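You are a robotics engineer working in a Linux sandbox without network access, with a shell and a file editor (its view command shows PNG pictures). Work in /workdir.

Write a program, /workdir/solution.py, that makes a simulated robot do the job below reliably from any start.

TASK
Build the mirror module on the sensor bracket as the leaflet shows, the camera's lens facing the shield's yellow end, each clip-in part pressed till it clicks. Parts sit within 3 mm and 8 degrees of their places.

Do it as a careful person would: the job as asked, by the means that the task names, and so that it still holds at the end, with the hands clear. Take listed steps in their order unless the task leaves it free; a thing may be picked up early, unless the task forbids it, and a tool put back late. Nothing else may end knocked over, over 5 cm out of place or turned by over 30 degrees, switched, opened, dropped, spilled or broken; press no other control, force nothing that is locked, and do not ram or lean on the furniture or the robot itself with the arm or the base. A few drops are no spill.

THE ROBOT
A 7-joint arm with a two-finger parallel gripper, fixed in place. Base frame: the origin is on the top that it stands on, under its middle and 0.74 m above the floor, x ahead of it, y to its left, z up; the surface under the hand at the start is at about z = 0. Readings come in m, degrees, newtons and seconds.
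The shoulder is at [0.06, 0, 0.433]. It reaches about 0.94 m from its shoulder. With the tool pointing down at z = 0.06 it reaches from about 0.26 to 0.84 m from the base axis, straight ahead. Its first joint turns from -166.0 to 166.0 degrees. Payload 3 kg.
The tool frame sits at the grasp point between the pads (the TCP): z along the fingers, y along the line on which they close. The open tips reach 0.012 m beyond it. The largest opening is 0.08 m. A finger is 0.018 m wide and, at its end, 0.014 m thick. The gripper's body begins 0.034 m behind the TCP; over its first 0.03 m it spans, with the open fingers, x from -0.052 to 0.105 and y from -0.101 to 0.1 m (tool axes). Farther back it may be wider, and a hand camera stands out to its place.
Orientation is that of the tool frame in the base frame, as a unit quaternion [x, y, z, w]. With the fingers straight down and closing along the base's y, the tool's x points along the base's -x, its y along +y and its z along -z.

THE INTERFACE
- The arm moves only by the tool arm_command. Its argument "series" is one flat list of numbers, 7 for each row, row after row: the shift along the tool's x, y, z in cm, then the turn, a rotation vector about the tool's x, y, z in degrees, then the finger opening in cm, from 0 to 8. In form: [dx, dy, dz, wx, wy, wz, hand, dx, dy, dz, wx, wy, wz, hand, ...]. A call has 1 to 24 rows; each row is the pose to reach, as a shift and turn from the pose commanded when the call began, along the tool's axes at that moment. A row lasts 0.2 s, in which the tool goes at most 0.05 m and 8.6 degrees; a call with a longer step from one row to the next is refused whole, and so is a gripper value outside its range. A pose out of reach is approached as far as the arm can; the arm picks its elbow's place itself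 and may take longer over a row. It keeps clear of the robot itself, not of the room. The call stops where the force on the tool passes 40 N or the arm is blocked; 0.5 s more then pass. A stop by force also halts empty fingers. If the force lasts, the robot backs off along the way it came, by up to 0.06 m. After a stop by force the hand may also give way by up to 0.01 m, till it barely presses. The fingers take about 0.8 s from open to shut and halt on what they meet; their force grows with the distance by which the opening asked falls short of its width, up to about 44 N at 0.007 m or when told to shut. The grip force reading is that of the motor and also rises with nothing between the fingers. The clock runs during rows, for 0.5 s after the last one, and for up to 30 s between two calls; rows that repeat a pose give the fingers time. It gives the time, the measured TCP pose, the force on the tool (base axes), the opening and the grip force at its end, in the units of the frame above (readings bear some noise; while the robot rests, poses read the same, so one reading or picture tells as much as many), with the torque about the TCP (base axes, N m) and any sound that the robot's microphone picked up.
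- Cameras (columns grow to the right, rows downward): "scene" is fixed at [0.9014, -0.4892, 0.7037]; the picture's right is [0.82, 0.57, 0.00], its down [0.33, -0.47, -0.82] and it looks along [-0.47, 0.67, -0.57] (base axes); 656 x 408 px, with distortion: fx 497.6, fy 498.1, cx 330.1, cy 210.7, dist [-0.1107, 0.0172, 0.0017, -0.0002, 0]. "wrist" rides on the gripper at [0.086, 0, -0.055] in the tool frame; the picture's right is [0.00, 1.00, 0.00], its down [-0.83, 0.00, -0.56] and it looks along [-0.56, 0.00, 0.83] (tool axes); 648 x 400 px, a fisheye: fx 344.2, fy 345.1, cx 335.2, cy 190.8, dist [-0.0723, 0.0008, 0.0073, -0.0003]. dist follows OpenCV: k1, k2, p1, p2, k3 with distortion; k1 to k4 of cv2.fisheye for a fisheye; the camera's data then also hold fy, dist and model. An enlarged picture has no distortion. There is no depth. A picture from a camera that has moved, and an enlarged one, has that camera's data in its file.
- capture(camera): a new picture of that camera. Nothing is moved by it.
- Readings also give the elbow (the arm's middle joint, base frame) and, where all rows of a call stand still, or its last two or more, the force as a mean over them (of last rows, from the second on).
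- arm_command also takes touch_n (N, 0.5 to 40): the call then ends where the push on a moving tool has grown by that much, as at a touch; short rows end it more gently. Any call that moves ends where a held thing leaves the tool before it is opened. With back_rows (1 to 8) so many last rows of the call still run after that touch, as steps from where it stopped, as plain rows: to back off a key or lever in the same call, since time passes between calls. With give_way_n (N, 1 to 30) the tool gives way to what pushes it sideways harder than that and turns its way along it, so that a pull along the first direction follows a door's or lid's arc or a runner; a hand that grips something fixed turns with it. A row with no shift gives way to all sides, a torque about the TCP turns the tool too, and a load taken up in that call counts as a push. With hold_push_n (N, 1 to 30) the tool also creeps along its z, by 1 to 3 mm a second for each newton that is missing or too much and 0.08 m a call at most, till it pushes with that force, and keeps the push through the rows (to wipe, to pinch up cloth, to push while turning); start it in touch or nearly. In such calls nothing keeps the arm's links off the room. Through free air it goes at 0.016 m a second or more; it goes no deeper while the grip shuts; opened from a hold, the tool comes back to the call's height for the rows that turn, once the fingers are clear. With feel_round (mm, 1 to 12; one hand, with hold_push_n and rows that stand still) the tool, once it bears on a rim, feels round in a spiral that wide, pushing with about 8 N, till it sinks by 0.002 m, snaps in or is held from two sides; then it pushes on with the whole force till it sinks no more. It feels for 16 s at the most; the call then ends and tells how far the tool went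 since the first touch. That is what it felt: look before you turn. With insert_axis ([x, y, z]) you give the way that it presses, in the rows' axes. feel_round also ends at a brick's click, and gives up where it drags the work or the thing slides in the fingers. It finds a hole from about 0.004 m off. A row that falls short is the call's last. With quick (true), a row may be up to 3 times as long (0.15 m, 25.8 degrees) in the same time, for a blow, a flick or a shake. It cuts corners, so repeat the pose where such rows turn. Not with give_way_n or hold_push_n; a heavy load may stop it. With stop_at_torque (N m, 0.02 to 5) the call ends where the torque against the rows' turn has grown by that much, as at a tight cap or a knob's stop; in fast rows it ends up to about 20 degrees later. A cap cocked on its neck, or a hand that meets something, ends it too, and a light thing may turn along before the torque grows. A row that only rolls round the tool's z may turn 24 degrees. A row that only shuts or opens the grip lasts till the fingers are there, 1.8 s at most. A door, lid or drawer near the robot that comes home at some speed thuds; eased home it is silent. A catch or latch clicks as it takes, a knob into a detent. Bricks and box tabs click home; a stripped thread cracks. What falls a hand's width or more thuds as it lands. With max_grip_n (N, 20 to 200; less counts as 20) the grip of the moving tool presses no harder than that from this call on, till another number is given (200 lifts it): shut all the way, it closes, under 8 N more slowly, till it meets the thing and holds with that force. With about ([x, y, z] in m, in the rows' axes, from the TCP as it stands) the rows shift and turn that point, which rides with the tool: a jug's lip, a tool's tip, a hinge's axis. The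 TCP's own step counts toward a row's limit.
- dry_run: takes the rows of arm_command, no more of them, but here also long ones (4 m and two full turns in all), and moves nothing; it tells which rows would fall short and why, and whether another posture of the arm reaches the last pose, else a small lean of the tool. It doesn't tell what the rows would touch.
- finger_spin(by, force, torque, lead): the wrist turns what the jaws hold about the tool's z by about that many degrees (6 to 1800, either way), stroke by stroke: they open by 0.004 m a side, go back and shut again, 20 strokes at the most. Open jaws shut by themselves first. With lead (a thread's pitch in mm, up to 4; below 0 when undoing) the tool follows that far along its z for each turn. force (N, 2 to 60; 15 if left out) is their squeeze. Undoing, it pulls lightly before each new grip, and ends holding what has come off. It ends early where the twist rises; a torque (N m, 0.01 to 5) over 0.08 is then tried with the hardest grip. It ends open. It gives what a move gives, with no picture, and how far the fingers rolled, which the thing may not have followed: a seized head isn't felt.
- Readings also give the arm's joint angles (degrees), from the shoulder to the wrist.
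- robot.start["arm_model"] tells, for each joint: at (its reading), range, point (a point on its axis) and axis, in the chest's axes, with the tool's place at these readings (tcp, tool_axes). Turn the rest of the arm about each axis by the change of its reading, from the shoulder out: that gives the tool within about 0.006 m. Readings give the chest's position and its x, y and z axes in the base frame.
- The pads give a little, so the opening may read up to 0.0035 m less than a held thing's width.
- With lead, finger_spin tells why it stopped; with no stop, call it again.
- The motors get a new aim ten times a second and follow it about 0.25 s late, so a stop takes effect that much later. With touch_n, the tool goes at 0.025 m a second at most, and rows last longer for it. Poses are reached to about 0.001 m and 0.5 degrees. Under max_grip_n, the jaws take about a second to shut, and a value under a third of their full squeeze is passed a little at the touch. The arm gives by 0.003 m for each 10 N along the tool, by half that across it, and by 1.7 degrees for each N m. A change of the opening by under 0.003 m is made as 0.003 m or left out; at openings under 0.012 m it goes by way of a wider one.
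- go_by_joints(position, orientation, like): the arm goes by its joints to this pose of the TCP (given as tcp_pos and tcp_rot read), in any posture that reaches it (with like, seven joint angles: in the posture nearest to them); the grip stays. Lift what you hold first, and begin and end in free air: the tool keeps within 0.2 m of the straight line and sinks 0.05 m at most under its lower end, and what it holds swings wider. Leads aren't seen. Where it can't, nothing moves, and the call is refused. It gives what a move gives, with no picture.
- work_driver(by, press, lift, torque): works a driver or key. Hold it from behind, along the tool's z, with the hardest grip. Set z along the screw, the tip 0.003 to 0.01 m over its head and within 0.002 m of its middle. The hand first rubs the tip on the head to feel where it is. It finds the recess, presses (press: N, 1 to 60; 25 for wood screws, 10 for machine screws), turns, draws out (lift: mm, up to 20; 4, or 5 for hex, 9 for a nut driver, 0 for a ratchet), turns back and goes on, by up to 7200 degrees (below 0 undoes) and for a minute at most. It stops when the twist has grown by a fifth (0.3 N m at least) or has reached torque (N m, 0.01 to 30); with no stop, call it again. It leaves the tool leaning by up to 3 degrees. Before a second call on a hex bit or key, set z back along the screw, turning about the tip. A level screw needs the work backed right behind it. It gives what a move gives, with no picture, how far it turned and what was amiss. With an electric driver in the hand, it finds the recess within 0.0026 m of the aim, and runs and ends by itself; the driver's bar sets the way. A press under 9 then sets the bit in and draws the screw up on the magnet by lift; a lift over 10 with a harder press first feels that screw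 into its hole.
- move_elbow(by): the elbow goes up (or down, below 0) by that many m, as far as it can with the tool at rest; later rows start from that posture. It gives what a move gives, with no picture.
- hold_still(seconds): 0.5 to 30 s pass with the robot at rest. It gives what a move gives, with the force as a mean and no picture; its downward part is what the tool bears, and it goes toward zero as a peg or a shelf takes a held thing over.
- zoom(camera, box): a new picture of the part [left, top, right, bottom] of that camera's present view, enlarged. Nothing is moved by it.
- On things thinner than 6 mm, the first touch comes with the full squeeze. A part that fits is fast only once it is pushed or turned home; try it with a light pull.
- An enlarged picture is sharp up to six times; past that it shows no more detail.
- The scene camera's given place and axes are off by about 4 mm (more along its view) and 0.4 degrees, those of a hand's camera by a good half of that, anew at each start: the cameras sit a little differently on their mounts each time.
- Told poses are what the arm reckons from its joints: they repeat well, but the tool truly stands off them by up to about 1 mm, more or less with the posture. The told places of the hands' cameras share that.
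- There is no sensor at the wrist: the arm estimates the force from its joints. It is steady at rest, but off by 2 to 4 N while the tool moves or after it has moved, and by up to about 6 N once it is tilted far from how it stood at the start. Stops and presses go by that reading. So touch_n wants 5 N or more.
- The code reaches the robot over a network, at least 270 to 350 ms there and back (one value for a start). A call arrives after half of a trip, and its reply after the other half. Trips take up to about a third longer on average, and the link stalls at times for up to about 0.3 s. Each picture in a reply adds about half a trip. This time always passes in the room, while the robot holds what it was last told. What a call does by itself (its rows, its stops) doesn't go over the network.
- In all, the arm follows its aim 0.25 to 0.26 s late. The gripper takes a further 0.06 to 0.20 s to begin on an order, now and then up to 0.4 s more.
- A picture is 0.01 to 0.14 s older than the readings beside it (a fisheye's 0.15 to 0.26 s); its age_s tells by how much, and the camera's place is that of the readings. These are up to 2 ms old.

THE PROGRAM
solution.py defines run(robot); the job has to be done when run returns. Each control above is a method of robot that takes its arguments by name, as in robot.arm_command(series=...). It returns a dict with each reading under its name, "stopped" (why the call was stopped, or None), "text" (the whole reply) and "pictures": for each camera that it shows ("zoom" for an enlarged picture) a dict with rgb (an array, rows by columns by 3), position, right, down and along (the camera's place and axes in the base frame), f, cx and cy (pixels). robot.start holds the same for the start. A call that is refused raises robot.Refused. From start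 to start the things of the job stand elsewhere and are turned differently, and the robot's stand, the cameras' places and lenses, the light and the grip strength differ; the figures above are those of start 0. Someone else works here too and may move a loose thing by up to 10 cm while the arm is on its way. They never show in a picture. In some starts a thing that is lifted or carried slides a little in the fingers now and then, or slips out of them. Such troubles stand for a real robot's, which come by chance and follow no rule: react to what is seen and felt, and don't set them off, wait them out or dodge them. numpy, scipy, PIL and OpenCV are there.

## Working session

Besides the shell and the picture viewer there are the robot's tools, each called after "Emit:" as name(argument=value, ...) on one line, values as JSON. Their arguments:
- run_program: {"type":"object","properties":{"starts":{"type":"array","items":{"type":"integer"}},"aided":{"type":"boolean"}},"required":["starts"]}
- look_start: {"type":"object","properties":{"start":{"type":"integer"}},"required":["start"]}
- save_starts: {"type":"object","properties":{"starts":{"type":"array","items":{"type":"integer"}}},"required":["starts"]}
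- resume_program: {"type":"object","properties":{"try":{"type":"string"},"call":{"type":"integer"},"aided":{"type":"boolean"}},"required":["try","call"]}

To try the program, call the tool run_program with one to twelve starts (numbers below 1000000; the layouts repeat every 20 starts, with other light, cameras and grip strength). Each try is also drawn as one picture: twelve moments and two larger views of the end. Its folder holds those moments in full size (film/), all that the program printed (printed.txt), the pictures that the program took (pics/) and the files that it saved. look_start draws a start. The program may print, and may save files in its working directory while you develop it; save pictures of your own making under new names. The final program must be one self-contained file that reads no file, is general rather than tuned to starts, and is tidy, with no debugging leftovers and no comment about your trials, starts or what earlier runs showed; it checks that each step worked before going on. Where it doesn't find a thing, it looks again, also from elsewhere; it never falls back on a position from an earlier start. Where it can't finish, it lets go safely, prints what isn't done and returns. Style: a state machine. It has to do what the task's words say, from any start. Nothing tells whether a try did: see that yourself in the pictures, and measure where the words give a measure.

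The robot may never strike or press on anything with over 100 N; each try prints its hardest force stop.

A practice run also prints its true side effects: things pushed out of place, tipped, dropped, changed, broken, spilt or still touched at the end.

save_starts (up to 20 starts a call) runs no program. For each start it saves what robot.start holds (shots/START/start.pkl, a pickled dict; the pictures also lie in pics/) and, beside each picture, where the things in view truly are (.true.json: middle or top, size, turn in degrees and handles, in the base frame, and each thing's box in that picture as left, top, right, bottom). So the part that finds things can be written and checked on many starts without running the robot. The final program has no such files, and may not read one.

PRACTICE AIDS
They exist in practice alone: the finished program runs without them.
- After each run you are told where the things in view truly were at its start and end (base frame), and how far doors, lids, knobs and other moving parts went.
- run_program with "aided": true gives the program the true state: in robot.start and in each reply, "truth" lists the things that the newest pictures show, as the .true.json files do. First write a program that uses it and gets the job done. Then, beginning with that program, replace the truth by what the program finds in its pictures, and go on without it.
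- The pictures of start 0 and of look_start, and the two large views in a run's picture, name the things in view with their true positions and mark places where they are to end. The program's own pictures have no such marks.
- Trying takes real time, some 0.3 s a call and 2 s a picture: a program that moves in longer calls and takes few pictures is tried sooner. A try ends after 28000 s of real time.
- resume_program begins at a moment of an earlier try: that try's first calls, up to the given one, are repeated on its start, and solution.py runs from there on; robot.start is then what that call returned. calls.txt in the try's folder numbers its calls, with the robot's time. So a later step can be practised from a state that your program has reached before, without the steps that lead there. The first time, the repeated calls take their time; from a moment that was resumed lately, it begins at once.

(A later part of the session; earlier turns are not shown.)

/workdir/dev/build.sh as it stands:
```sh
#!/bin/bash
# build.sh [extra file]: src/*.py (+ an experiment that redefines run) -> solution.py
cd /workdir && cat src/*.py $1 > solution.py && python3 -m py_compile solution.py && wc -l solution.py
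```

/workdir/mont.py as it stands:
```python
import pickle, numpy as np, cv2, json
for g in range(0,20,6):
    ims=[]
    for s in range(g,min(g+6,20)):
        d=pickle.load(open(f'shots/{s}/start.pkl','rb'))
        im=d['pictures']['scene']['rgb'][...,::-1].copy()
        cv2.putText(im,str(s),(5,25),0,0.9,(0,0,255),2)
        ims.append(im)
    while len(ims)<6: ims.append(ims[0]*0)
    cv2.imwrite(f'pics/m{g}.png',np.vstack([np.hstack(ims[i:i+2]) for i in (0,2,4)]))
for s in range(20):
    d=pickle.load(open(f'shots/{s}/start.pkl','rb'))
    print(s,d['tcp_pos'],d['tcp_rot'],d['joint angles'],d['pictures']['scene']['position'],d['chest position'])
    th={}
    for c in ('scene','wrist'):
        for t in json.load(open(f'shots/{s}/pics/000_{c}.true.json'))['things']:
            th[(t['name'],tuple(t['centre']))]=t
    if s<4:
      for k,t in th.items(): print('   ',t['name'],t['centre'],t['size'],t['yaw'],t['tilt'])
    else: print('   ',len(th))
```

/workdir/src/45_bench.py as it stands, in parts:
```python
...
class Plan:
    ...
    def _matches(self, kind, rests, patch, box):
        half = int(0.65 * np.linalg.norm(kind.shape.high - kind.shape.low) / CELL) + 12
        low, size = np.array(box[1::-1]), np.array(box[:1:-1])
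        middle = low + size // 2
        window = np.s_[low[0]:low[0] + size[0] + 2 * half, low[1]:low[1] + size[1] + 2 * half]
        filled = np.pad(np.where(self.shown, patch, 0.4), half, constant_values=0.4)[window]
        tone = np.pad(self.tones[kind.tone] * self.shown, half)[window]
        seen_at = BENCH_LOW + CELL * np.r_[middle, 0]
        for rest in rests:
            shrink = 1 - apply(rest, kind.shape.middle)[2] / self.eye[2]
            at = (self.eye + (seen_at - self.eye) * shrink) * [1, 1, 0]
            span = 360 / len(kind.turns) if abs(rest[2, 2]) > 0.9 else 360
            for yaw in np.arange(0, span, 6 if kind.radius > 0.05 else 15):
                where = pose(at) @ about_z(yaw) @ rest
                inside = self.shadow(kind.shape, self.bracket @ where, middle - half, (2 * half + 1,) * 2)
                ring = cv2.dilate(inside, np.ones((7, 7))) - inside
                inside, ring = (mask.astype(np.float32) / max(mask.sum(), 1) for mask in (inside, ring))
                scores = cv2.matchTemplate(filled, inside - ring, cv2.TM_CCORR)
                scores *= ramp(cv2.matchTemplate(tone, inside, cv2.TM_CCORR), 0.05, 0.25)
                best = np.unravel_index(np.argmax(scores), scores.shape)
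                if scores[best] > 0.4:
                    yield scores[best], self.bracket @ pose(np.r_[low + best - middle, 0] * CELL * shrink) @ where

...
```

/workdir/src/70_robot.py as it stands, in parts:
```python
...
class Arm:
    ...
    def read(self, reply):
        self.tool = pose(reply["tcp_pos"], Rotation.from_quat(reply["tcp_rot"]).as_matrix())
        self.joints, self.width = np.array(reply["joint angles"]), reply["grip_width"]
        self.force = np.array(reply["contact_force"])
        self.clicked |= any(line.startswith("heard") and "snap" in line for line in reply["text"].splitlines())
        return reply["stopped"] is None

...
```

```bash
cd /workdir; cat src/50_arm.py src/55_room.py src/60_plan.py
```

```text
# ----------------------------------------------------------------------------------- kinematics

class Kinematics:
    """The arm's model, for many postures at once."""

    def __init__(self, start):
        model = start["arm_model"]
        chest = pose(start["chest position"], np.transpose(start["chest axes"]))
        self.at = np.array(model["at"], float)
        self.low, self.high = np.array(model["range"], float).T + [[2.5], [-2.5]]
        self.pivots = apply(chest, model["point"])
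        self.axes = unit(model["axis"]) @ chest[:3, :3].T
        self.tool = chest @ pose(model["tcp"], Rotation.from_matrix(np.transpose(model["tool_axes"])).as_matrix())
        self.shoulder = self.pivots[1]
        self.crosses = np.cross(np.eye(3), self.axes[:, None])

    def forward(self, joints):
        """Poses of the tool, and the places and directions of the joints' axes."""
        angles = np.radians(joints - self.at)[:, :, None, None]
        turns = np.eye(3) + np.sin(angles) * self.crosses + (1 - np.cos(angles)) * (self.crosses @ self.crosses)
        rotation, shift = np.eye(3)[None], np.zeros((len(joints), 3))
        pivots, axes = [], []
        for k in range(7):
            pivots.append(rotation @ self.pivots[k] + shift)
            rotation = rotation @ turns[:, k]
            shift = pivots[k] - rotation @ self.pivots[k]
            axes.append(rotation @ self.axes[k])
        return poses(shift, rotation) @ self.tool, np.stack(pivots, axis=1), np.stack(axes, axis=1)

    def plain_postures(self, tools, swivel=0):
        """First guesses, with the elbow up or swung aside by `swivel`."""
        wrist = tools[:, :3, 3] - 0.21 * tools[:, :3, 2] - self.shoulder
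        bearing = np.degrees(np.arctan2(wrist[:, 1], wrist[:, 0]))
        lean = np.interp(np.hypot(wrist[:, 0], wrist[:, 1]), [0.2, 0.75], [-10, 60])
        bend = np.interp(lean, [-10, 60], [165, 60])
        roll = wrap(bearing - np.degrees(np.arctan2(-tools[:, 0, 1], tools[:, 1, 1])) + 45) - 45
        zero = np.zeros(len(tools))
        guess = np.c_[bearing - swivel, lean + abs(swivel) / 2, zero + swivel, bend, zero, 180 - lean - bend, roll]
        return np.clip(guess, self.low, self.high)

    def solve(self, tools, guess, rounds=24):
        """Joint angles near `guess` that put the tool at these poses, and which of them do."""
        joints = np.array(np.broadcast_to(guess, (len(tools), 7)), float)
        busy, done = np.arange(len(tools)), np.zeros(len(tools), bool)
        for _ in range(rounds):
            now, pivots, axes = self.forward(joints[busy])
            swing = Rotation.from_matrix(tools[busy, :3, :3] @ now[:, :3, :3].transpose(0, 2, 1)).as_rotvec()
            miss = np.c_[tools[busy, :3, 3] - now[:, :3, 3], 0.2 * swing]
            done[busy] = np.linalg.norm(miss, axis=1) < 0.3 * MM
            left = ~done[busy]
            if not left.any():
                break
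            rates = np.concatenate([np.cross(axes, now[:, None, :3, 3] - pivots), 0.2 * axes], axis=2)[left]
            busy, miss = busy[left], miss[left, :, None]
            room = np.minimum(joints[busy] - self.low, self.high - joints[busy])
            outward = (rates @ miss)[..., 0] * (joints[busy] - (self.low + self.high) / 2) > 0
            weighted = rates * np.where(outward, np.clip(room / 25, 0.001, 1), 1)[..., None]
            damping = (1e-5 + 0.1 * np.sum(miss**2, axis=1, keepdims=True)) * np.eye(6)
            step = weighted @ np.linalg.solve(rates.transpose(0, 2, 1) @ weighted + damping, miss)
            joints[busy] = np.clip(joints[busy] + np.degrees(step[..., 0]), self.low, self.high)
        return joints, done

    def strain(self, joints):
        """Grows as joints near their limits and as the elbow leaves its plain place."""
        room = np.minimum(joints - self.low, self.high - joints)
        stretch = np.maximum(50 - joints[:, 3], 0) / 15
        return np.sum(np.maximum(1 - room / 15, 0)**2, axis=1) + stretch**2 + (joints[:, 2] / 90)**2


# ----------------------------------------------------------------------- keeping clear of things

PALM = MM * np.vstack([
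    lattice((-21, -102, -35), (21, 102, -63), 21), lattice((-31, -102, -72), (31, 102, -106), 35),
    lattice((-53, -20, -46), (-53, 20, -82), 20), lattice((-44, -44, -112), (44, 88, -150), 44),
    apply(pose((95.5, 0, -66.5)) @ about_y(-34), lattice((-13, -13, -12), (13, 13, 12), 26)),
    apply(pose((58, 0, -84)) @ about_y(-23), lattice((-28, -9, -9), (28, 9, 9), 28))])
FINGER = MM * np.vstack([lattice((-9, 0, -6), (9, 14, 12), 9), lattice((-9, 11, -15), (9, 20, -15), 9),
                         lattice((-9, 11, -24), (9, 25, -24), 14)])
JAW = Shape([prism(oblong(20, 15, at=(0, 7)), -7, 12.5), np.vstack([level(oblong(23, 9, at=(0, 11)), -6), level(oblong(24, 26, at=(0, 14)), -35)])], step=50)
HOUSING = Shape([block(44, 210, -110, -33)], step=50)
NEAR = 0.02                 # clearances beyond this all count the same

STAND = Shape([block(346, 343, 70, 100, at=(-27, 41.5)), prism(circle(128, facets=12), 0, 70),
               block(250, 230, 100, 240, 70, at=(30, 0)), prism(circle(35, (-160, 170), facets=8), 100, 1400)], step=50)
COLUMN = Shape([prism(circle(80, (60, 0), facets=12), 240, 520)], step=50)
WALL = Shape([block(4000, 200, 0, 2000, at=(0, 520))], step=500)


def hand_points(tools, openings):
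    """Points of the hand at these poses and openings, and the margin that each wants."""
    one = FINGER + np.broadcast_to(openings, len(tools))[:, None, None] * [0, 0.5, 0]
    local = np.concatenate([np.broadcast_to(PALM, (len(tools), *PALM.shape)), one, one * [1, -1, 1]], axis=1)
    return apply(tools, local), np.r_[np.full(len(PALM), 1.5 * MM), np.zeros(2 * len(FINGER))]


def hand_shapes(tool, opening):
    """What of the hand stands in its own camera's way, as (shape, pose)."""
    return [(HOUSING, tool), *[(JAW, tool @ about_z(side) @ pose((0, opening / 2, 0))) for side in (0, 180)]]


def link_points(pivots):
    """Balls along the arm, from the elbow to the hand."""
    elbow, wrist, flange = pivots[:, 3], pivots[:, 5], pivots[:, 6]
    forearm = [elbow + (wrist - elbow) * share for share in np.linspace(0, 1, 7)]
    axis = unit(np.cross(np.cross(flange - wrist, wrist - elbow), flange - wrist))
    return np.stack([*forearm, flange, flange + 0.05 * axis, flange - 0.05 * axis], axis=1), \
        np.array([0.085, 0.08, 0.075, 0.075, 0.08, 0.085, 0.075, 0.06, 0.055, 0.055])


def skin(shape):
    """A few points along a shape's edges."""
    return shape.points[::max(1, len(shape.points) // 110)]


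class Room:
    """Everything that the arm has to keep clear of, as far as it is known."""

    def __init__(self, parts):
        self.parts = parts
        self.bracket = self.leaflet = self.bench = None
        self.floor = 0.28           # the hand stays above this while it isn't known what stands below

    def furniture(self):
        """(shape, pose, margin) of what is fixed."""
        fixed = [(STAND, np.eye(4), 4), (BRACKET, self.bracket, 0.6), (LEAFLET, self.leaflet, 10), (WALL, self.bracket, 10)]
        return [(shape, where, margin * MM) for shape, where, margin in fixed if where is not None]

    def things(self, but=None):
        """The same with all known parts but one."""
        return self.furniture() + [(part.kind.shape, part.where, (0.6 if part.seated else 2) * MM)
                                   for part in self.parts if part is not but and part.where is not None]

    def shapes(self, but=None):
        return [(shape, where) for shape, where, _ in self.things(but) if shape is not WALL] + [(COLUMN, np.eye(4))]

    def clearance(self, points, radii, things, table=True):
        """For each set of balls, the room left between it and these things."""
        flat, radii = points.reshape(-1, 3), np.broadcast_to(radii, points.shape[:2]).ravel()
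        out = np.minimum(flat[:, 2] - radii - self.floor, NEAR) if table else np.full(len(flat), NEAR)
        low, high = flat.min(axis=0, initial=9), flat.max(axis=0, initial=-9)
        for shape, where, margin in things:
            corners = apply(where, shape.hull)
            reach = radii.max(initial=0) + margin + NEAR
            if np.all((corners.min(axis=0) - reach < high) & (corners.max(axis=0) + reach > low)):
                near = np.flatnonzero(flat[:, 2] - radii < corners[:, 2].max() + margin + NEAR)
                apart = shape.distance(apply(inverse(where), flat[near]), radii[near] + margin, NEAR)
                out[near] = np.minimum(out[near], apart)
        if table and self.bench is not None:
            out = np.minimum(out, self.bench.from_cartons(flat) - radii)
        return out.reshape(points.shape[:2]).min(axis=1)

    def for_hand(self, tools, openings, things):
        return self.clearance(*hand_points(tools, openings), [*things, (COLUMN, np.eye(4), 0)])

    def for_links(self, pivots, things):
        return self.clearance(*link_points(pivots), things)


# --------------------------------------------------------------------------- grips and set-downs

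PLAY = 9 * MM               # the jaws open by this much more than a part's width
SEAT_PLAY = 6 * MM          # the same at a seat
WAY = 0.07                  # length of the straight way to and from a part


class Station:
    """How each of some grips serves a part that lies at `where`: what it costs (infinite if it
    doesn't do), the straight way out from there, and the arm's posture at that way's end."""

    def __init__(self, where, grips, seat):
        self.where, self.grips, self.seat = where, grips, seat
        self.tools = where @ grips.tools
        self.costs = np.full(len(self.tools), np.inf)
        self.ways, self.joints = np.zeros((len(self.tools), 3)), np.zeros((len(self.tools), 7))

    def stop(self, index):
        return Stop(self.where, self.tools[index], self.ways[index], self.joints[index], self.seat)


Stop = namedtuple("Stop", "where tool way joints seat")
Move = namedtuple("Move", "cost width pick put")


class Planner:
    """Chooses how to take a part and where to put it next."""

    def __init__(self, model, room):
        self.model, self.room = model, room
        self.refused = []

    def postures(self, tools):
        joints, done = self.model.solve(tools, self.model.plain_postures(tools))
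        for swivel in (60, -60):
            joints[~done], done[~done] = self.model.solve(tools[~done], self.model.plain_postures(tools[~done], swivel))
        return joints, done

    def station(self, part, where, grips, seat=False, wanted=True):
        station, room = Station(where, grips, seat), self.room
        tools, openings = station.tools, grips.widths + (SEAT_PLAY if seat else PLAY)
        others = room.things(but=part)
        things = [*others, (part.kind.shape, where, 0)]
        lean = np.degrees(np.arccos(np.clip(-tools[:, 2, 2], -1, 1)))
        index = np.flatnonzero(wanted & (lean < (50 if seat else 68)) & ~self.was_refused(tools))
        index = index[apply(tools[index], FINGER)[..., 2].min(axis=1, initial=1) > 1.5 * MM]
        tight = np.zeros(len(tools))
        tight[index] = room.for_hand(tools[index], openings[index], others)
        index = index[tight[index] > 0]
        low = np.zeros((len(tools), 7))
        low[index], done = self.postures(tools[index])
        index = index[done]
        index = index[room.for_links(self.model.forward(low[index])[1], others) > 0]
        outward = unit((where[:3, 3] - self.model.shoulder) * [1, 1, 0])
        ways = [UP] if seat else [-tools[:, :3, 2], UP, unit(outward + 0.5 * UP)]
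        for rank, way in enumerate(ways):
            way = WAY * np.broadcast_to(way, (len(tools), 3))
            left = index[np.isinf(station.costs[index])]
            for share in (0, 0.12, 0.25, 0.45, 0.7, 1):
                shifts = poses(share * way[left])
                clear = room.for_hand(shifts @ tools[left], openings[left], things) > 0
                if share and not seat:
                    clear &= room.clearance(apply(shifts @ where, skin(part.kind.shape)), 0, others, False) > -1.5 * MM
                left = left[clear]
            high, done = self.model.solve(poses(way[left]) @ tools[left], low[left])
            done &= np.abs(high - low[left]).max(axis=1, initial=0) < 35
            left, high = left[done], high[done]
            station.ways[left], station.joints[left] = way[left], high
            station.costs[left] = ((lean[left] / (20 if seat else 32))**2 + 0.5 * rank + self.model.strain(low[left])
                                   + 0.5 * self.model.strain(high) + 0.6 * (1 - tight[left] / NEAR)**4)
        return station

    def was_refused(self, tools):
        out = np.zeros(len(tools), bool)
        for tool in self.refused:
            out |= np.all(np.abs(tools - tool)[:, :3] < [0.06, 0.06, 0.06, 0.006], axis=(1, 2))
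        return out

    def seat_stations(self, part, seat, grips, wanted=True):
        """One station for each way round that the part fits.  Grips that are alike are tried once."""
        tools = np.concatenate([turn_ @ grips.tools for turn_ in part.kind.turns])
        count = len(part.kind.turns)
        keys = np.rint(tools[:, :3] * [100, 100, 100, 5000] + 0.23).astype(int).reshape(len(tools), -1)
        _, first, same = np.unique(keys, axis=0, return_index=True, return_inverse=True)
        needed = np.zeros(len(first), bool)
        needed[same[np.tile(np.broadcast_to(wanted, len(grips.tools)), count)]] = True
        joint = self.station(part, seat, Grips(tools[first], np.tile(grips.widths, count)[first], 0), True, needed)
        stations = [Station(seat @ turn_, grips, True) for turn_ in part.kind.turns]
        for station, index in zip(stations, same.reshape(count, -1)):
            station.costs, station.ways, station.joints = joint.costs[index], joint.ways[index], joint.joints[index]
        return stations

    def free_places(self, part, near):
        """Poses for the part on bare bench in easy reach, upright ones first."""
        spots = self.room.bench.bare_spots(part.kind.radius + 0.02)
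        reach = np.linalg.norm((spots - self.model.shoulder)[:, :2], axis=1)
        spots, reach = spots[np.abs(reach - 0.5) < 0.2], reach[np.abs(reach - 0.5) < 0.2]
        apart = np.full(len(spots), 0.25)
        for shape, where, _ in self.room.things(but=part):
            apart = np.minimum(apart, shape.distance(apply(inverse(where), spots + 0.01 * UP), 0 * apart, 0.25))
        apart -= part.kind.radius
        costs = (np.abs(reach - 0.48) * 3 + np.linalg.norm((spots - near)[:, :2], axis=1)
                 + 8 * np.maximum(0.08 - apart, 0) + np.where(apart > 0.012, 0, np.inf))
        chosen = []
        while len(chosen) < 2 and np.isfinite(costs).any():
            chosen.append(spots[np.argmin(costs)])
            costs[np.linalg.norm(spots - chosen[-1], axis=1) < 0.12] = np.inf
        for rest in part.kind.rests:
            for spot in chosen:
                bearing = np.degrees(np.arctan2(*(spot - self.model.shoulder)[1::-1]))
                yaws = [0] if part.kind.round and rest[2, 2] > 0.9 else range(0, 360, 45)
                yield [pose(spot) @ about_z(bearing + yaw) @ rest for yaw in yaws]

    def next_move(self, part, seat, held=None):
        """The best way to bring the part to its seat or, where no one grip does that, to a place
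        on the bench from which it can get there.  `held` is the grip of a part in the hand."""
        every = part.kind.grips
        groups = list(self.free_places(part, self.room.bracket[:3, 3]))
        known = {}

        def stations(group, grips):
            if (group, grips) not in known:
                known[group, grips] = (self.seat_stations(part, seat, grips) if group is None else
                                       [self.station(part, where, grips) for where in groups[group]])
            return known[group, grips]

        def best_from(costs, grips, regrips):
            best = (np.inf, None, None)
            for group in range(len(groups)) if regrips else [None]:
                for station in stations(group, grips):
                    total = costs + grips.costs + station.costs
                    index = np.argmin(total)
                    if regrips and np.isfinite(total[index]):
                        again = stations(group, every)[stations(group, grips).index(station)]
                        total = total * 0.5 + REGRIP + best_from(again.costs, every, regrips - 1)[0]
                    best = min(best, (total[index], index, station), key=lambda choice: choice[0])
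                if best[0] < FAIR + regrips * REGRIP:
                    break
            return best

        pick = None if held else self.station(part, part.where, every)
        grips, costs = (held, np.zeros(1)) if held else (every, pick.costs)
        best = (np.inf, None, None)
        for regrips in range(3):
            if np.isfinite(costs).any() and best[0] > (FAIR + regrips * REGRIP if regrips < 2 else 99):
                best = min(best, best_from(costs, grips, regrips), key=lambda choice: choice[0])
        cost, index, put = best
        return put and Move(cost, grips.widths[index], pick and pick.stop(index), put.stop(index))


FAIR, REGRIP = 3.0, 3.0
```

```bash
cd /workdir; cat src/62_route.py src/70_robot.py src/80_job.py
```

```text
# ------------------------------------------------------------------------------- ways through air

LEVERS = np.radians([0.6, 0.6, 0.45, 0.45, 0.25, 0.25, 0.12])       # travel of the hand for a degree
BERTH = 0.014               # room kept in passing


class Router:
    """Finds postures to go through, and postures to look from."""

    def __init__(self, planner):
        self.planner, self.model, self.room = planner, planner.model, planner.room

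    def room_at(self, joints, opening, load=None):
        """Clearance of the arm in these postures; `load` is (part, its pose in the tool's frame)."""
        tools, pivots, _ = self.model.forward(joints)
        things = self.room.things(but=load and load[0])
        room = np.minimum(self.room.for_hand(tools, opening, things), self.room.for_links(pivots, things))
        if load:
            points = apply(tools @ load[1], skin(load[0].kind.shape))
            room = np.minimum(room, self.room.clearance(points, 0, [*things, (COLUMN, np.eye(4), 0)]))
        return room

    def waypoints(self, ends):
        """Postures above both ends and above the way between them."""
        seeds = np.array([ends[0], ends[1], *[ends[0] + (ends[1] - ends[0]) * share for share in (0.3, 0.7)]])
        tools, starts = [], []
        for seed, tool in zip(seeds, self.model.forward(seeds)[0]):
            out = (tool[:3, 3] - self.model.shoulder) * [1, 1, 0]
            reach = np.linalg.norm(out)
            for rise in (0.04, 0.1, 0.18, 0.3):
                for wanted in {np.clip(reach, 0.27, 0.75), np.clip(reach, 0.36, 0.6), 0.4}:
                    tools.append(pose(unit(out) * (wanted - reach) + rise * UP) @ tool)
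                    starts.append(seed)
        joints, done = self.model.solve(np.array(tools), np.array(starts))
        return joints[done]

    def route(self, start, goal, opening, load=None, shun=()):
        """The shortest chain of postures whose links are clear, or None."""
        nodes = np.vstack([start, goal, self.waypoints([start, goal])])
        room = self.room_at(nodes, opening, load)
        keep = (room > BERTH) | (np.arange(len(nodes)) < 2)
        nodes, room = nodes[keep], np.minimum(room[keep], BERTH)
        lengths = np.linalg.norm((nodes[:, None] - nodes) * LEVERS, axis=2) + 0.06
        for a, b in shun:
            at = [np.argmin(np.abs(nodes - end).sum(axis=1)) for end in (a, b)]
            lengths[at[0], at[1]] = np.inf
        clear = set()
        for _ in range(250):
            before = dijkstra(lengths, indices=0, return_predecessors=True)[1]
            if before[1] < 0:
                break
            chain = [1]
            while chain[0]:
                chain.insert(0, before[chain[0]])
            for a, b in zip(chain, chain[1:]):
                if (a, b) not in clear:
                    travel = np.abs(nodes[b] - nodes[a]) @ LEVERS
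                    shares = np.linspace(0, 1, int(travel / 0.022) + 3)
                    wanted = np.minimum(room[a] + 0.12 * travel * shares, room[b] + 0.12 * travel * (1 - shares))
                    found = self.room_at(nodes[a] + shares[:, None] * (nodes[b] - nodes[a]), opening, load)
                    if np.any(found < np.minimum(wanted, BERTH) - MM):
                        lengths[a, b] = np.inf
                        break
                    clear.add((a, b))
            else:
                return nodes[chain]
        return None

    def viewpoints(self, target, distance, joints, camera, headings=range(0, 360, 20), slant=0):
        """Postures, best first, in which the camera (its pose in the tool's frame) faces `target`."""
        choices = np.array(list(itertools.product(headings, (-15, 0, 15, 30, 45), (0.85, 1, 1.2))))
        tools = np.array([pose(target) @ about_z(heading) @ about_y(-tilt) @ DOWN @ about_z(90)
                          @ pose((0, 0, -distance * scale)) @ about_x(-5) @ inverse(camera)
                          for heading, tilt, scale in choices])
        postures, done = self.planner.postures(tools)
        done[done] = self.room_at(postures[done], 0.08) > BERTH
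        eyes, aim = (tools @ camera)[:, :3, 3], target + 0.015 * UP
        for shape, where, _ in [*self.room.furniture(), (COLUMN, np.eye(4), 0)]:
            done &= ~shape.hides(apply(inverse(where), eyes), apply(inverse(where), aim)) | (shape is BRACKET)
        costs = (((choices[:, 1] - slant) / 25)**2 + 3 * np.abs(choices[:, 2] - 1) + self.model.strain(postures)
                 + 1.5 * np.linalg.norm((postures - joints) * LEVERS, axis=1))
        return postures[done][np.argsort(costs[done])]


# ------------------------------------------------------------------------------ moving and looking

class Arm:
    """The robot's controls, in poses, with its latest readings."""

    def __init__(self, robot):
        self.robot, self.model = robot, Kinematics(robot.start)
        self.opening = robot.start["grip_width"]
        self.clicked = False
        self.read(robot.start)

    def read(self, reply):
        self.tool = pose(reply["tcp_pos"], Rotation.from_quat(reply["tcp_rot"]).as_matrix())
        self.joints, self.width = np.array(reply["joint angles"]), reply["grip_width"]
        self.force = np.array(reply["contact_force"])
        self.clicked |= any(line.startswith("heard") and "snap" in line for line in reply["text"].splitlines())
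        return reply["stopped"] is None

    def rows(self, steps, **options):
        series = [float(value) for step in steps for value in (*step, np.clip(self.opening * 100, 0, 8))]
        return self.read(self.robot.arm_command(series=series, **options))

    def line(self, goal, stride=0.02, **options):
        """Goes straight to a pose.  Tells whether it went there without a stop."""
        while True:
            change = inverse(self.tool) @ goal
            distance, angle = gap(self.tool, goal)
            count = int(max(distance / stride, angle / 6)) + 1
            shares = np.minimum(np.arange(1, min(count + 1, 24) + 1) / count, 1)
            if not self.rows(shares[:, None] * np.r_[change[:3, 3] * 100, turn_of(change)], **options):
                return False
            if count <= 24 or gap(self.tool, goal)[0] > distance - stride:
                return gap(self.tool, goal)[0] < 0.004

    def jaws(self, opening):
        if abs(opening - self.opening) > 0.5 * MM:
            self.opening = opening
            self.rows(np.zeros((1, 6)))

    def press(self, force, way, **options):
        """Pushes along a direction of the base frame for a second."""
        axis = (self.tool[:3, :3].T @ way).tolist()
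        return self.rows(np.zeros((5, 6)), hold_push_n=force, insert_axis=axis, **options)

    def swing(self, joints):
        """Goes to a posture in legs so short that each keeps to the straight line between the angles."""
        start = self.joints
        legs = int(np.max(np.abs(joints - start) / [55, 55, 60, 70, 80, 80, 120])) + 1
        postures = start + np.arange(1, legs + 1)[:, None] / legs * (joints - start)
        for posture, tool in zip(postures, self.model.forward(postures)[0]):
            turned = Rotation.from_matrix(tool[:3, :3]).as_quat()
            reply = self.robot.go_by_joints(position=tool[:3, 3].tolist(), orientation=turned.tolist(), like=posture.tolist())
            if not self.read(reply):
                return False
        return True


class Eyes:
    """The hand's camera."""

    def __init__(self, robot, arm):
        self.robot, self.arm = robot, arm
        self.lens = View(robot.start["pictures"]["wrist"])
        self.place = inverse(arm.tool) @ self.lens.told         # in the tool's frame, as told
        self.mount = np.eye(4)

    def hand(self):
        return hand_shapes(self.arm.tool, self.arm.width)

    def scene(self):
        return View(self.robot.capture(camera="scene")["pictures"]["scene"])

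    def wide(self):
        return View(self.robot.capture(camera="wrist")["pictures"]["wrist"], self.mount)

    def close(self, points):
        """An enlarged picture that takes in these points."""
        pixels = self.lens.pixels(apply(inverse(self.arm.tool @ self.place @ self.mount), points))
        size = np.array(self.lens.rgb.shape[1::-1])
        low, high = np.clip([pixels.min(axis=0), pixels.max(axis=0)], 0, size)
        half = np.clip(np.max(high - low) / 2 + 8, 56, size[1] / 2)
        middle = np.clip((low + high) / 2, half, size - half)
        box = np.clip(np.r_[middle - half, middle + half], 0, np.tile(size, 2))
        return View(self.robot.zoom(camera="wrist", box=box.tolist())["pictures"]["zoom"], self.mount)


# -------------------------------------------------------------------------------- the state machine

SURE = 0.55                 # share of a drawing's edges that a picture must bear out


class Stuck(Exception):
    """The job can't be taken further."""


class Job:
    """Each state is a method that does one step, checks it and gives the next state."""

    def __init__(self, robot):
        self.robot, self.arm = robot, Arm(robot)
        self.eyes = Eyes(robot, self.arm)
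        self.parts = [Part(kind) for kind, _, _ in LEAFLET_STEPS]
        self.room = Room(self.parts)
        self.planner = Planner(self.arm.model, self.room)
        self.router = Router(self.planner)
        self.step, self.tries = 0, Counter()
        self.part = self.move = None
        self.in_hand = None         # pose of the held part in the tool's frame
        self.last_seen = None       # where a part was before it went missing
        self.dropped = False

    def run(self):
        state = self.find_bracket
        while state is not None:
            state = state()

    # .................................................................................. helpers

    def say(self, text):
        print(text)

    def count(self, what, most):
        """Counts a try at something for the present step, and gives up after the last."""
        self.tries[self.step, what] += 1
        if self.tries[self.step, what] > most:
            raise Stuck(f"too many tries to {what}")
        return self.tries[self.step, what]

    def travel(self, goal):
        """Goes through free air to a posture.  Tells whether it got there."""
        load = None if self.in_hand is None else (self.part, self.in_hand)
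        shun = []
        for _ in range(4):
            chain = self.router.route(self.arm.joints, goal, max(self.arm.width, self.arm.opening), load, shun)
            if chain is None:
                return False
            try:
                for leg in zip(chain, chain[1:]):
                    if not self.arm.swing(leg[1]):
                        return False
                return True
            except self.robot.Refused as refusal:
                self.say(f"refused: {refusal}")
                shun.append(leg)
        return False

    def face(self, target, distance, **options):
        """Brings the camera to face a point."""
        postures = self.router.viewpoints(target, distance, self.arm.joints, self.eyes.place, **options)
        return any(self.travel(posture) for posture in postures[:4])

    def plan_of(self, view, but=None):
        return Plan(view, self.room.bracket, self.room.shapes(but) + self.eyes.hand())

    def missing(self):
        return [part for part in self.parts if part.where is None]

    # ........................................................................ getting to know the bench

    def bracket_in(self, view, guesses, reach=10):
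        fits = [fit_on_table(view, BRACKET, guess @ about_z(half), reach, 5, self.eyes.hand(), 0.4)
                for guess in guesses for half in (0, 180)]
        return max(fits, key=lambda fit: fit[1], default=(None, 0))

    def find_bracket(self):
        """The fixed camera tells roughly where the bracket is; the hand's camera makes sure."""
        self.arm.line(raised(self.arm.tool, max(0.33 - self.arm.tool[2, 3], 0)), 0.04)
        scene = self.eyes.scene()
        guess, share = self.bracket_in(scene, bracket_guesses(scene))
        places = [about_z(bearing) @ pose((0.5, 0, 0)) for bearing in (0, 50, -50, 100, -100)]
        for place in [guess] * (share > 0.35) + places:
            if not self.face(place[:3, 3], 0.5):
                continue
            wide = self.eyes.wide()
            where, share = self.bracket_in(wide, bracket_guesses(wide))
            self.say(f"bracket {share:.2f}")
            if share > 0.4:
                self.room.bracket = where
                return lambda: self.find_leaflet([scene, wide])
        raise Stuck("the bracket was not found")

    def find_leaflet(self, views):
        """The leaflet is the tallest thing in the arm's way."""
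        where, score = fit_leaflet([self.plan_of(view) for view in views])
        self.say(f"leaflet {score:.2f} {where[:2, 3]} {yaw_of(where):.0f}")
        if score < 0.55 and self.count("find the leaflet", 9) < 3:
            self.face(apply(self.room.bracket, [0.12 * (-1)**len(views), 0.12, 0]), 0.5)
            return lambda: self.find_leaflet([*views, self.eyes.wide()])
        self.room.leaflet, self.room.floor = where, CARTON_HEIGHT
        return self.measure_bracket

    def measure_bracket(self):
        """Views from three sides give the bracket's true pose and how the camera sits on the hand."""
        views, rough, hands = [], [], []
        middle, turn_ = self.room.bracket[:3, 3], 40 * self.count("measure the bracket", 3)
        bearing = np.degrees(np.arctan2(middle[1], middle[0]))
        for side in (0, 120, 240):
            if self.face(middle, 0.3, headings=bearing + turn_ + side + np.arange(-30, 31, 10), slant=25):
                view = self.eyes.close(apply(self.room.bracket, BRACKET.hull))
                where, share = fit_on_table(view, BRACKET, self.room.bracket, 8, 3, self.eyes.hand(), 0.4)
                self.say(f"  view {share:.2f} {where[:2, 3]}")
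                if share > 0.4:
                    views, rough, hands = [*views, view], [*rough, where], [*hands, self.eyes.hand()]
        if len(views) < 2:
            return self.measure_bracket
        bracket, mount, share = calibrate(views, rough, hands)
        self.say(f"calibrated {share:.2f} {bracket[:2, 3] * 1000} {yaw_of(bracket):.2f} {mount[:3, 3] * 1000} {turn_of(mount)}")
        if share < 0.4:
            return self.measure_bracket
        self.room.bracket, self.eyes.mount, self.room.bench = bracket, mount, Bench(bracket)
        return self.survey

    def survey(self):
        """Looks at whatever of the bench isn't explained yet, till all parts and cartons are known."""
        bench = self.room.bench
        open_ = bench.unexplained(self.room.shapes(), self.arm.model.shoulder)
        worth = cv2.GaussianBlur(open_.astype(np.float32), (0, 0), 7) * open_
        if self.last_seen is not None:
            worth = np.sqrt(worth) * np.exp(-np.linalg.norm(bench.points - self.last_seen, axis=-1) / 0.1)
        self.say(f"survey: {open_.sum()} open, worth {worth.max():.2f}, missing {[p.kind.name for p in self.missing()]}")
        if not self.missing() and (worth.max() < 0.3 or self.room.floor < CARTON_HEIGHT):
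            self.room.floor, self.last_seen = 1.5 * MM, None
            return self.choose
        if not open_.any() or self.count("look round", 99) % 14 == 0:
            self.count(f"find the {self.missing()[0].kind.name}" if self.missing() else "survey", 2)
            bench.forget()
            self.dropped = True
            return self.survey
        target = bench.points[np.unravel_index(np.argmax(worth), worth.shape)]
        bench.looks += 0.5 * (np.linalg.norm(bench.points - target, axis=-1) < 0.05)
        if self.face(target, 0.42):
            self.take_stock(self.eyes.wide())
        return self.survey

    def take_stock(self, wide):
        """Enlarges each unknown patch of a picture to see whether it is a missing part."""
        plan, done = self.plan_of(wide), []
        for _ in range(12):
            kinds = {part.kind for part in self.missing()}
            guesses = [(score, kind, where) for kind in kinds for score, where in plan.guesses(kind, self.rests(kind))]
            guesses = [guess for guess in guesses if all(np.linalg.norm(guess[2][:3, 3] - at) > 0.04 for at in done)]
            if not guesses:
                break
            score, kind, where = max(guesses, key=lambda guess: guess[0] + 2 * guess[1].radius)
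            done.append(where[:3, 3])
            round_it = level(circle(max(kind.radius + 0.02, 0.085), where[:2, 3], facets=8), 0.015)
            for part in self.recognise(self.plan_of(self.eyes.close(round_it))):
                plan.hide(part.kind.shape, part.where)
        self.room.bench.add(plan)

    def rests(self, kind):
        return kind.rests if self.dropped else kind.rests[:2 if kind is MIRROR_STEM else 1]

    def recognise(self, plan):
        """Gives a place to each missing part that a close picture shows."""
        while self.missing():
            parts = {part.kind: part for part in self.missing()}.values()
            fits = [(*plan.best_fit(part.kind, self.rests(part.kind)), part) for part in parts]
            self.say("   " + " ".join(f"{p.kind.name}={s:.2f}" for s, _, p in fits if s))
            share, where, part = max(fits, key=first)
            if share < SURE:
                break
            part.where = where
            plan.hide(part.kind.shape, where)
            yield part

    def choose(self):
        for part in self.parts:
            self.say(f"{part.kind.name} {apply(part.where, part.kind.shape.middle).round(4)} {yaw_of(part.where):.1f}")


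def run(robot):
    Job(robot).run()
```

```bash
cd /workdir; cat dev/lib.py dev/mont.py dev/t14.py; ls runs pics | head -50
```

```text
import glob, json, os, sys, pickle
for _f in sorted(glob.glob('/workdir/src/*.py')):
    exec(compile(open(_f).read(),_f,'exec'),globals())
np.set_printoptions(precision=3,suppress=True,linewidth=170)
def rundir(n): return glob.glob(f'/workdir/runs/{n:03d}_*')[0]
def load(f,mount=None):
    j=json.load(open(f[:-3]+'json')); j['rgb']=cv2.imread(f)[...,::-1]; v=View(j,mount); v.name=os.path.basename(f)[:-4]; return v
def views(n,kind='zoom',mount=None): return [load(f,mount) for f in sorted(glob.glob(f'{rundir(n)}/pics/*{kind}.png'))]
def draw(sights,values,scale=1,img=None,col=(0,0,255)):
    v=sights[0].view
    im=cv2.resize(v.rgb[...,::-1],None,fx=scale,fy=scale,interpolation=cv2.INTER_CUBIC) if img is None else img
    for s in sights:
        uv=s.pixels(values,s.in_sight(values,5000))
        for u,w in (uv+0.5)*scale-0.5: cv2.circle(im,(int(u*16),int(w*16)),12,col,-1,cv2.LINE_AA,4)
    return im
def tile(ims,out,cols=2,scale=1):
    H=max(i.shape[0] for i in ims);W=max(i.shape[1] for i in ims)
    ims=[np.pad(i,((0,H-i.shape[0]),(0,W-i.shape[1]),(0,0))) for i in ims]
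    while len(ims)%cols: ims.append(ims[0]*0)
    o=np.vstack([np.hstack(ims[i:i+cols]) for i in range(0,len(ims),cols)])
    cv2.imwrite('/workdir/pics/'+out,cv2.resize(o,None,fx=scale,fy=scale,interpolation=cv2.INTER_AREA))
def ortho(v,frame,z,x0,x1,y0,y1,res=0.25,grid=10):
    xs=np.arange(x0,x1,res);ys=np.arange(y1,y0,-res);X,Y=np.meshgrid(xs,ys)
    uv=v.project(apply(frame,np.c_[X.ravel(),Y.ravel(),np.full(X.size,z)]*MM)).reshape(*X.shape,2)
    im=cv2.remap(v.rgb[...,::-1].copy(),uv.astype(np.float32),None,cv2.INTER_LINEAR)
    if grid:
        for x in np.arange(np.ceil(x0/grid)*grid,x1,grid):
            cv2.putText(im,f'{x:.0f}',(int((x-x0)/res)-6,10),0,0.33,(0,0,255),1)
            for y in np.arange(np.ceil(y0/grid)*grid,y1,grid): cv2.circle(im,(int(round((x-x0)/res)),int(round((y1-y)/res))),1,(0,0,255),-1)
        for y in np.arange(np.ceil(y0/grid)*grid,y1,grid): cv2.putText(im,f'{y:.0f}',(0,int((y1-y)/res)+3),0,0.33,(0,0,255),1)
    return im
class DimSight(Sight):
    """values = [... , dims deltas]; basis: d corners / d dim"""
    def __init__(s,view,shape,place,basis,n0,**k):
        super().__init__(view,shape,place,**k); s.basis=basis; s.n0=n0
    def pixels(s,values,index):
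        c=s.shape.corners+np.tensordot(values[s.n0:s.n0+len(s.basis)],s.basis,1) if len(s.basis) else s.shape.corners
        e=s.shape.ends[index];f=s.shape.share[index]
        return s.view.pixels(apply(s.place(values),c[e[:,0]]*(1-f)+c[e[:,1]]*f))
def dimfit(build,dims,free,V,placer,vals,spread,widths,step=1.2,dspread=2,others=()):
    vals=np.array(vals,float);n0=len(vals)
    def corners(d):
        so,ma=build(d); return np.vstack([*so,*ma])*MM
    for w in widths:
        sh=Shape(*build(dims),step=step)
        basis=np.array([(corners({**dims,k:dims[k]+0.01})-corners(dims))/0.01 for k in free])
        S=[DimSight(v,sh,placer(v,i),basis,n0,others=others) for i,v in enumerate(V)]
        x,share=settle(S,np.r_[vals,np.zeros(len(free))],np.r_[spread,np.full(len(free),dspread)],(w,))
        vals=x[:n0]
        for k,d in zip(free,x[n0:]): dims[k]+=d
    sh=Shape(*build(dims),step=step)
    print('share %.2f'%share,vals[:12],{k:round(float(dims[k]),2) for k in free})
    return vals,[Sight(v,sh,placer(v,i),others=others) for i,v in enumerate(V)]
import cv2,glob,sys,numpy as np,os
def mont(files,out,cols=2,scale=1.0):
    im=[]; H=max(cv2.imread(f).shape[0] for f in files)
    for f in files:
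        i=cv2.imread(f); j=np.zeros((H,656,3),np.uint8); h,w=min(H,i.shape[0]),min(656,i.shape[1]); j[:h,:w]=i[:h,:w]
        j=cv2.resize(j,None,fx=scale,fy=scale,interpolation=cv2.INTER_AREA)
        cv2.putText(j,os.path.basename(f)[:-4],(3,14),0,0.5,(0,0,255),1); im.append(j)
    while len(im)%cols: im.append(im[0]*0)
    cv2.imwrite(out,np.vstack([np.hstack(im[i:i+cols]) for i in range(0,len(im),cols)]))
if __name__=='__main__':
    run=glob.glob(f'/workdir/runs/{int(sys.argv[1]):03d}_*')[0]
    f=sorted(glob.glob(f'{run}/pics/*{sys.argv[2]}*.png'))
    f=eval('f['+sys.argv[3]+']') if ':' in sys.argv[3] else [f[int(k)] for k in sys.argv[3].split(',')]
    mont(f,sys.argv[4] if len(sys.argv)>4 else '/workdir/pics/v.png',int(sys.argv[5]) if len(sys.argv)>5 else 2,float(sys.argv[6]) if len(sys.argv)>6 else 1)
exec(open('/workdir/dev/lib.py').read())
import time
L=pickle.load(open('/workdir/dev/layouts.pk','rb'))
KINDS={k.name:k for k,_,_ in LEAFLET_STEPS}
def true_pose(t):
    k=KINDS[t['name']]; T=pose([*t['centre'][:2],0])@about_z(t['yaw'])
    return T@k.rests[1 if t['tilt']>80 else 0]
class FakeBench:
    def __init__(s,B): s.B=B
    def from_cartons(s,p): return np.full(len(p),1.)
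    def bare_spots(s,r): return apply(s.B,[[x,y,0] for x in np.arange(-.55+r,.55-r,.02) for y in np.arange(-.35+r,.2,.02)])
def world(s):
    B,th=L[s]; d=pickle.load(open(f'/workdir/shots/{s}/start.pkl','rb'))
    parts=[]; room=Room(parts); room.bracket=B; room.bench=FakeBench(B); room.leaflet=B@pose((0,.3,0))
    for t in th:
        if t['name']=='leaflet': room.leaflet=pose([*t['centre'][:2],0])@about_z(t['yaw'])
        elif t['name'] in KINDS: p=Part(KINDS[t['name']]); p.where=true_pose(t); parts.append(p)
    return d,room
def lean(T): return np.degrees(np.arccos(np.clip(-T[2,2],-1,1)))*np.sign(T[2,0]+1e-6)
if __name__=='__main__':
  for s in map(int,sys.argv[1:]):
    d,room=world(s); P=Planner(Kinematics(d),room); txt=f'{s}: '; t0=time.time()
    for kind,at,z in LEAFLET_STEPS:
        c=[p for p in room.parts if p.kind is kind and not p.seated]
        if not c: txt+=kind.name+' ? | '; continue
        p=c[0]; seat=room.bracket@pose((at[0]*MM,at[1]*MM,z*MM)); txt+=kind.name.split()[1][:4]
        for _ in range(4):
            t=time.time(); m=P.next_move(p,seat)
            if m is None: txt+=' FAIL'; break
            G=inverse(m.pick.where)@m.pick.tool
            if m.cost>1.5: txt+=f" [{m.cost:.1f} {lean(m.pick.tool):.0f}>{lean(m.put.tool):.0f} w{m.width*1000:.0f} o{np.linalg.norm(apply(G,[0,0,PAD])[:2])*1000:.0f} {time.time()-t:.0f}s]"
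            p.where=m.put.where
            if m.put.seat: break
        p.where=seat; p.seated=True; txt+=' | '
    print(txt,f'{time.time()-t0:.0f}s',flush=True)
pics:
a.png
b.png
c.png
m0.png
m12.png
m18.png
m6.png
z1.png
z2.png

runs:
002_start0
003_start0
004_start0
005_start0
006_start0
007_start0
008_start0
009_start0
010_start5
```

View /workdir/start0/pics/000_scene.png

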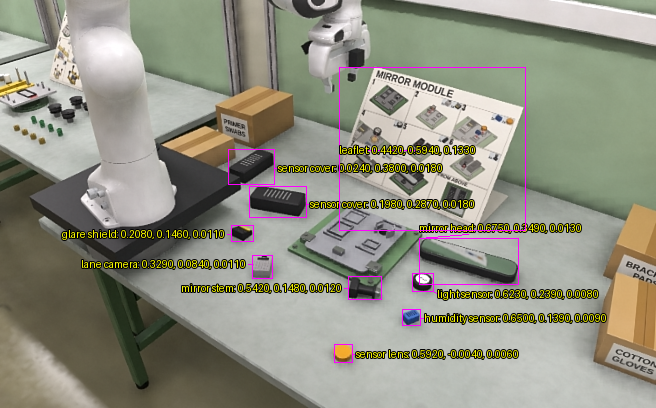

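```bash
cd /workdir; dev/build.sh
```

```text
1568 solution.py
```

Emit:
run_program(starts=[0], aided=true)

```text
start 0: the program crashed; ended at 31 s after 15 calls; force stops 0; side effects: none; picture: runs/011_start0/film.png
truly, at the start (base frame, m): sensor lens middle [0.592, -0.004, 0.006], turned 158.0 degrees; glare shield middle [0.208, 0.146, 0.011], turned -179.0 degrees; lane camera middle [0.329, 0.084, 0.011], turned 33.0 degrees; light sensor middle [0.623, 0.239, 0.008], turned -10.0 degrees; humidity sensor middle [0.65, 0.139, 0.009], turned -119.0 degrees; sensor cover middle [0.198, 0.287, 0.018], turned -71.0 degrees; sensor cover middle [0.024, 0.38, 0.018], turned 3.0 degrees; mirror stem middle [0.542, 0.148, 0.012], turned 114.0 degrees; mirror head middle [0.675, 0.349, 0.013], turned -170.0 degrees; leaflet middle [0.442, 0.594, 0.133], turned -4.0 degrees
truly, at the end (base frame, m): sensor lens middle [0.592, -0.004, 0.006], turned 158.0 degrees; glare shield middle [0.208, 0.146, 0.011], turned -179.0 degrees; lane camera middle [0.329, 0.084, 0.011], turned 33.0 degrees; light sensor middle [0.623, 0.239, 0.008], turned -10.0 degrees; humidity sensor middle [0.65, 0.139, 0.009], turned -119.0 degrees; sensor cover middle [0.198, 0.287, 0.018], turned -71.0 degrees; sensor cover middle [0.024, 0.38, 0.018], turned 3.0 degrees; mirror stem middle [0.542, 0.148, 0.012], turned 114.0 degrees; mirror head middle [0.675, 0.349, 0.013], turned -170.0 degrees
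bracket 0.55
leaflet 0.87 [0.44591521 0.59418949] -5
  view 0.80 [0.43818937 0.27278209]
  view 0.80 [0.44166512 0.27156192]
  view 0.81 [0.43964024 0.27769849]
calibrated 0.76 [440.62620921 274.72783149] 0.01 [-1.48210512  1.24258788  1.28968075] [-0.06596952 -0.216317   -0.03761375]
survey: 5824 open, worth 1.00, missing ['lane camera', 'glare shield', 'humidity sensor', 'sensor lens', 'light sensor', 'sensor cover', 'sensor cover', 'mirror stem', 'mirror head']
Traceback (most recent call last):
  File "solution.py", line 1568, in run
    Job(robot).run()
    ~~~~~~~~~~~~~~^^
  File "solution.py", line 1410, in run
    state = state()
  File "solution.py", line 1527, in survey
    self.take_stock(self.eyes.wide())
    ~~~~~~~~~~~~~~~^^^^^^^^^^^^^^^^^^
  File "solution.py", line 1535, in take_stock
    guesses = [(score, kind, where) for kind in kinds for score, where in plan.guesses(kind, self.rests(kind))]
                                                                          ~~~~~~~~~~~~^^^^^^^^^^^^^^^^^^^^^^^^
  File "solution.py", line 786, in guesses
    found += self._matches(kind, rests, patch, cv2.boundingRect(outline))
  File "solution.py", line 806, in _matches
    scores = cv2.matchTemplate(filled, inside - ring, cv2.TM_CCORR)
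cv2.error: OpenCV(4.12.0) /io/opencv/modules/imgproc/src/templmatch.cpp:1168: error: (-215:Assertion failed) (depth == CV_8U || depth == CV_32F) && type == _templ.type() && _img.dims() <= 2 in function 'matchTemplate'
```

```bash
cd /workdir; python3 - <<'E'
import re
p='src/45_bench.py'; s=open(p).read()
s=s.replace("inside, ring = (mask.astype(np.float32) / max(mask.sum(), 1) for mask in (inside, ring))","inside, ring = ((mask / max(mask.sum(), 1)).astype(np.float32) for mask in (inside, ring))")
s=s.replace("filled = np.pad(np.where(self.shown, patch, 0.4), half, constant_values=0.4)[window]","filled = np.pad(np.where(self.shown, patch, np.float32(0.4)), half, constant_values=0.4)[window]")
open(p,'w').write(s)
E
dev/build.sh
```

```text
1568 solution.py
```

Emit:
run_program(starts=[0], aided=true)

```text
start 0: the program ran to its end; ended at 83 s after 36 calls; force stops 0; side effects: none; picture: runs/012_start0/film.png
truly, at the start (base frame, m): sensor lens middle [0.592, -0.004, 0.006], turned 158.0 degrees; glare shield middle [0.208, 0.146, 0.011], turned -179.0 degrees; lane camera middle [0.329, 0.084, 0.011], turned 33.0 degrees; light sensor middle [0.623, 0.239, 0.008], turned -10.0 degrees; humidity sensor middle [0.65, 0.139, 0.009], turned -119.0 degrees; sensor cover middle [0.198, 0.287, 0.018], turned -71.0 degrees; sensor cover middle [0.024, 0.38, 0.018], turned 3.0 degrees; mirror stem middle [0.542, 0.148, 0.012], turned 114.0 degrees; mirror head middle [0.675, 0.349, 0.013], turned -170.0 degrees; leaflet middle [0.442, 0.594, 0.133], turned -4.0 degrees
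truly, at the end (base frame, m): sensor lens middle [0.592, -0.004, 0.006], turned 158.0 degrees; glare shield middle [0.208, 0.146, 0.011], turned -179.0 degrees; lane camera middle [0.329, 0.084, 0.011], turned 33.0 degrees; light sensor middle [0.623, 0.239, 0.008], turned -10.0 degrees; humidity sensor middle [0.65, 0.139, 0.009], turned -119.0 degrees; sensor cover middle [0.198, 0.287, 0.018], turned -71.0 degrees; sensor cover middle [0.024, 0.38, 0.018], turned 3.0 degrees; mirror stem middle [0.542, 0.148, 0.012], turned 114.0 degrees; mirror head middle [0.675, 0.349, 0.013], turned -170.0 degrees; lens tissue carton middle [-0.14, 0.33, 0.033], turned -4.0 degrees; primer swab carton middle [-0.14, 0.58, 0.055], turned 2.0 degrees
bracket 0.55
leaflet 0.87 [0.44598856 0.59409304] -5
  view 0.82 [0.43833444 0.27249876]
  view 0.80 [0.44169691 0.27153231]
  view 0.82 [0.43958966 0.27771628]
calibrated 0.76 [440.64779964 274.67538329] -0.03 [-1.43700573  1.24080259  1.30339543] [-0.08390991 -0.22763387 -0.0102413 ]
survey: 5829 open, worth 1.00, missing ['lane camera', 'glare shield', 'humidity sensor', 'sensor lens', 'light sensor', 'sensor cover', 'sensor cover', 'mirror stem', 'mirror head']
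   lane camera=0.15 glare shield=0.14 humidity sensor=0.94 light sensor=0.84 mirror stem=0.20
   lane camera=0.15 glare shield=0.14 light sensor=0.84 mirror stem=0.20
   mirror stem=0.06
   sensor lens=0.82
   
   lane camera=0.22 glare shield=0.20 mirror stem=0.63
   
   lane camera=0.14 glare shield=0.16 sensor cover=0.33
   lane camera=0.16
   
survey: 3473 open, worth 1.00, missing ['lane camera', 'glare shield', 'sensor cover', 'sensor cover', 'mirror head']
   lane camera=0.29 glare shield=0.70 sensor cover=0.92 mirror head=0.17
   lane camera=0.29 glare shield=0.70
   
   lane camera=0.15 sensor cover=0.99 mirror head=0.18
   
   lane camera=0.63
   
   mirror head=0.18
survey: 1286 open, worth 0.58, missing ['mirror head']
survey: 826 open, worth 0.51, missing ['mirror head']
   mirror head=0.72
survey: 370 open, worth 0.38, missing []
survey: 163 open, worth 0.19, missing []
lane camera [0.3312 0.0831 0.0119] 33.2
glare shield [0.2104 0.146  0.0105] -179.4
humidity sensor [0.6506 0.1395 0.0085] 61.4
sensor lens [ 0.5924 -0.0036  0.006 ] 0.4
light sensor [0.6232 0.2397 0.008 ] 0.5
sensor cover [0.0255 0.3803 0.018 ] 2.9
sensor cover [0.2004 0.287  0.018 ] 108.9
mirror stem [0.5422 0.1484 0.012 ] 113.6
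mirror head [0.6751 0.3494 0.013 ] 9.5
```

```bash
cd /workdir; cat runs/012_start0/calls.txt | cut -c1-150; python3 dev/mont.py 12 "" : pics/v.png 5 0.45
```

```text
1 1.1 s arm_command
2 1.4 s capture
3 5.9 s go_by_joints
4 8.4 s go_by_joints
5 8.7 s capture
6 12.8 s go_by_joints
7 13.1 s zoom
8 15.8 s go_by_joints
9 16.2 s zoom
10 19.3 s go_by_joints
11 22.3 s go_by_joints
12 22.7 s zoom
13 26.6 s go_by_joints
14 29.9 s go_by_joints
15 30.3 s capture
16 32.2 s zoom
17 39.1 s zoom
18 40.7 s zoom
19 43.7 s zoom
20 46.1 s zoom
21 47.8 s zoom
22 52.0 s go_by_joints
23 54.9 s go_by_joints
24 55.2 s capture
25 57.4 s zoom
26 62.2 s zoom
27 64.9 s zoom
28 66.5 s zoom
29 70.1 s go_by_joints
30 70.5 s capture
31 74.7 s go_by_joints
32 75.1 s capture
33 75.8 s zoom
34 79.5 s go_by_joints
35 82.8 s go_by_joints
36 83.1 s capture
```

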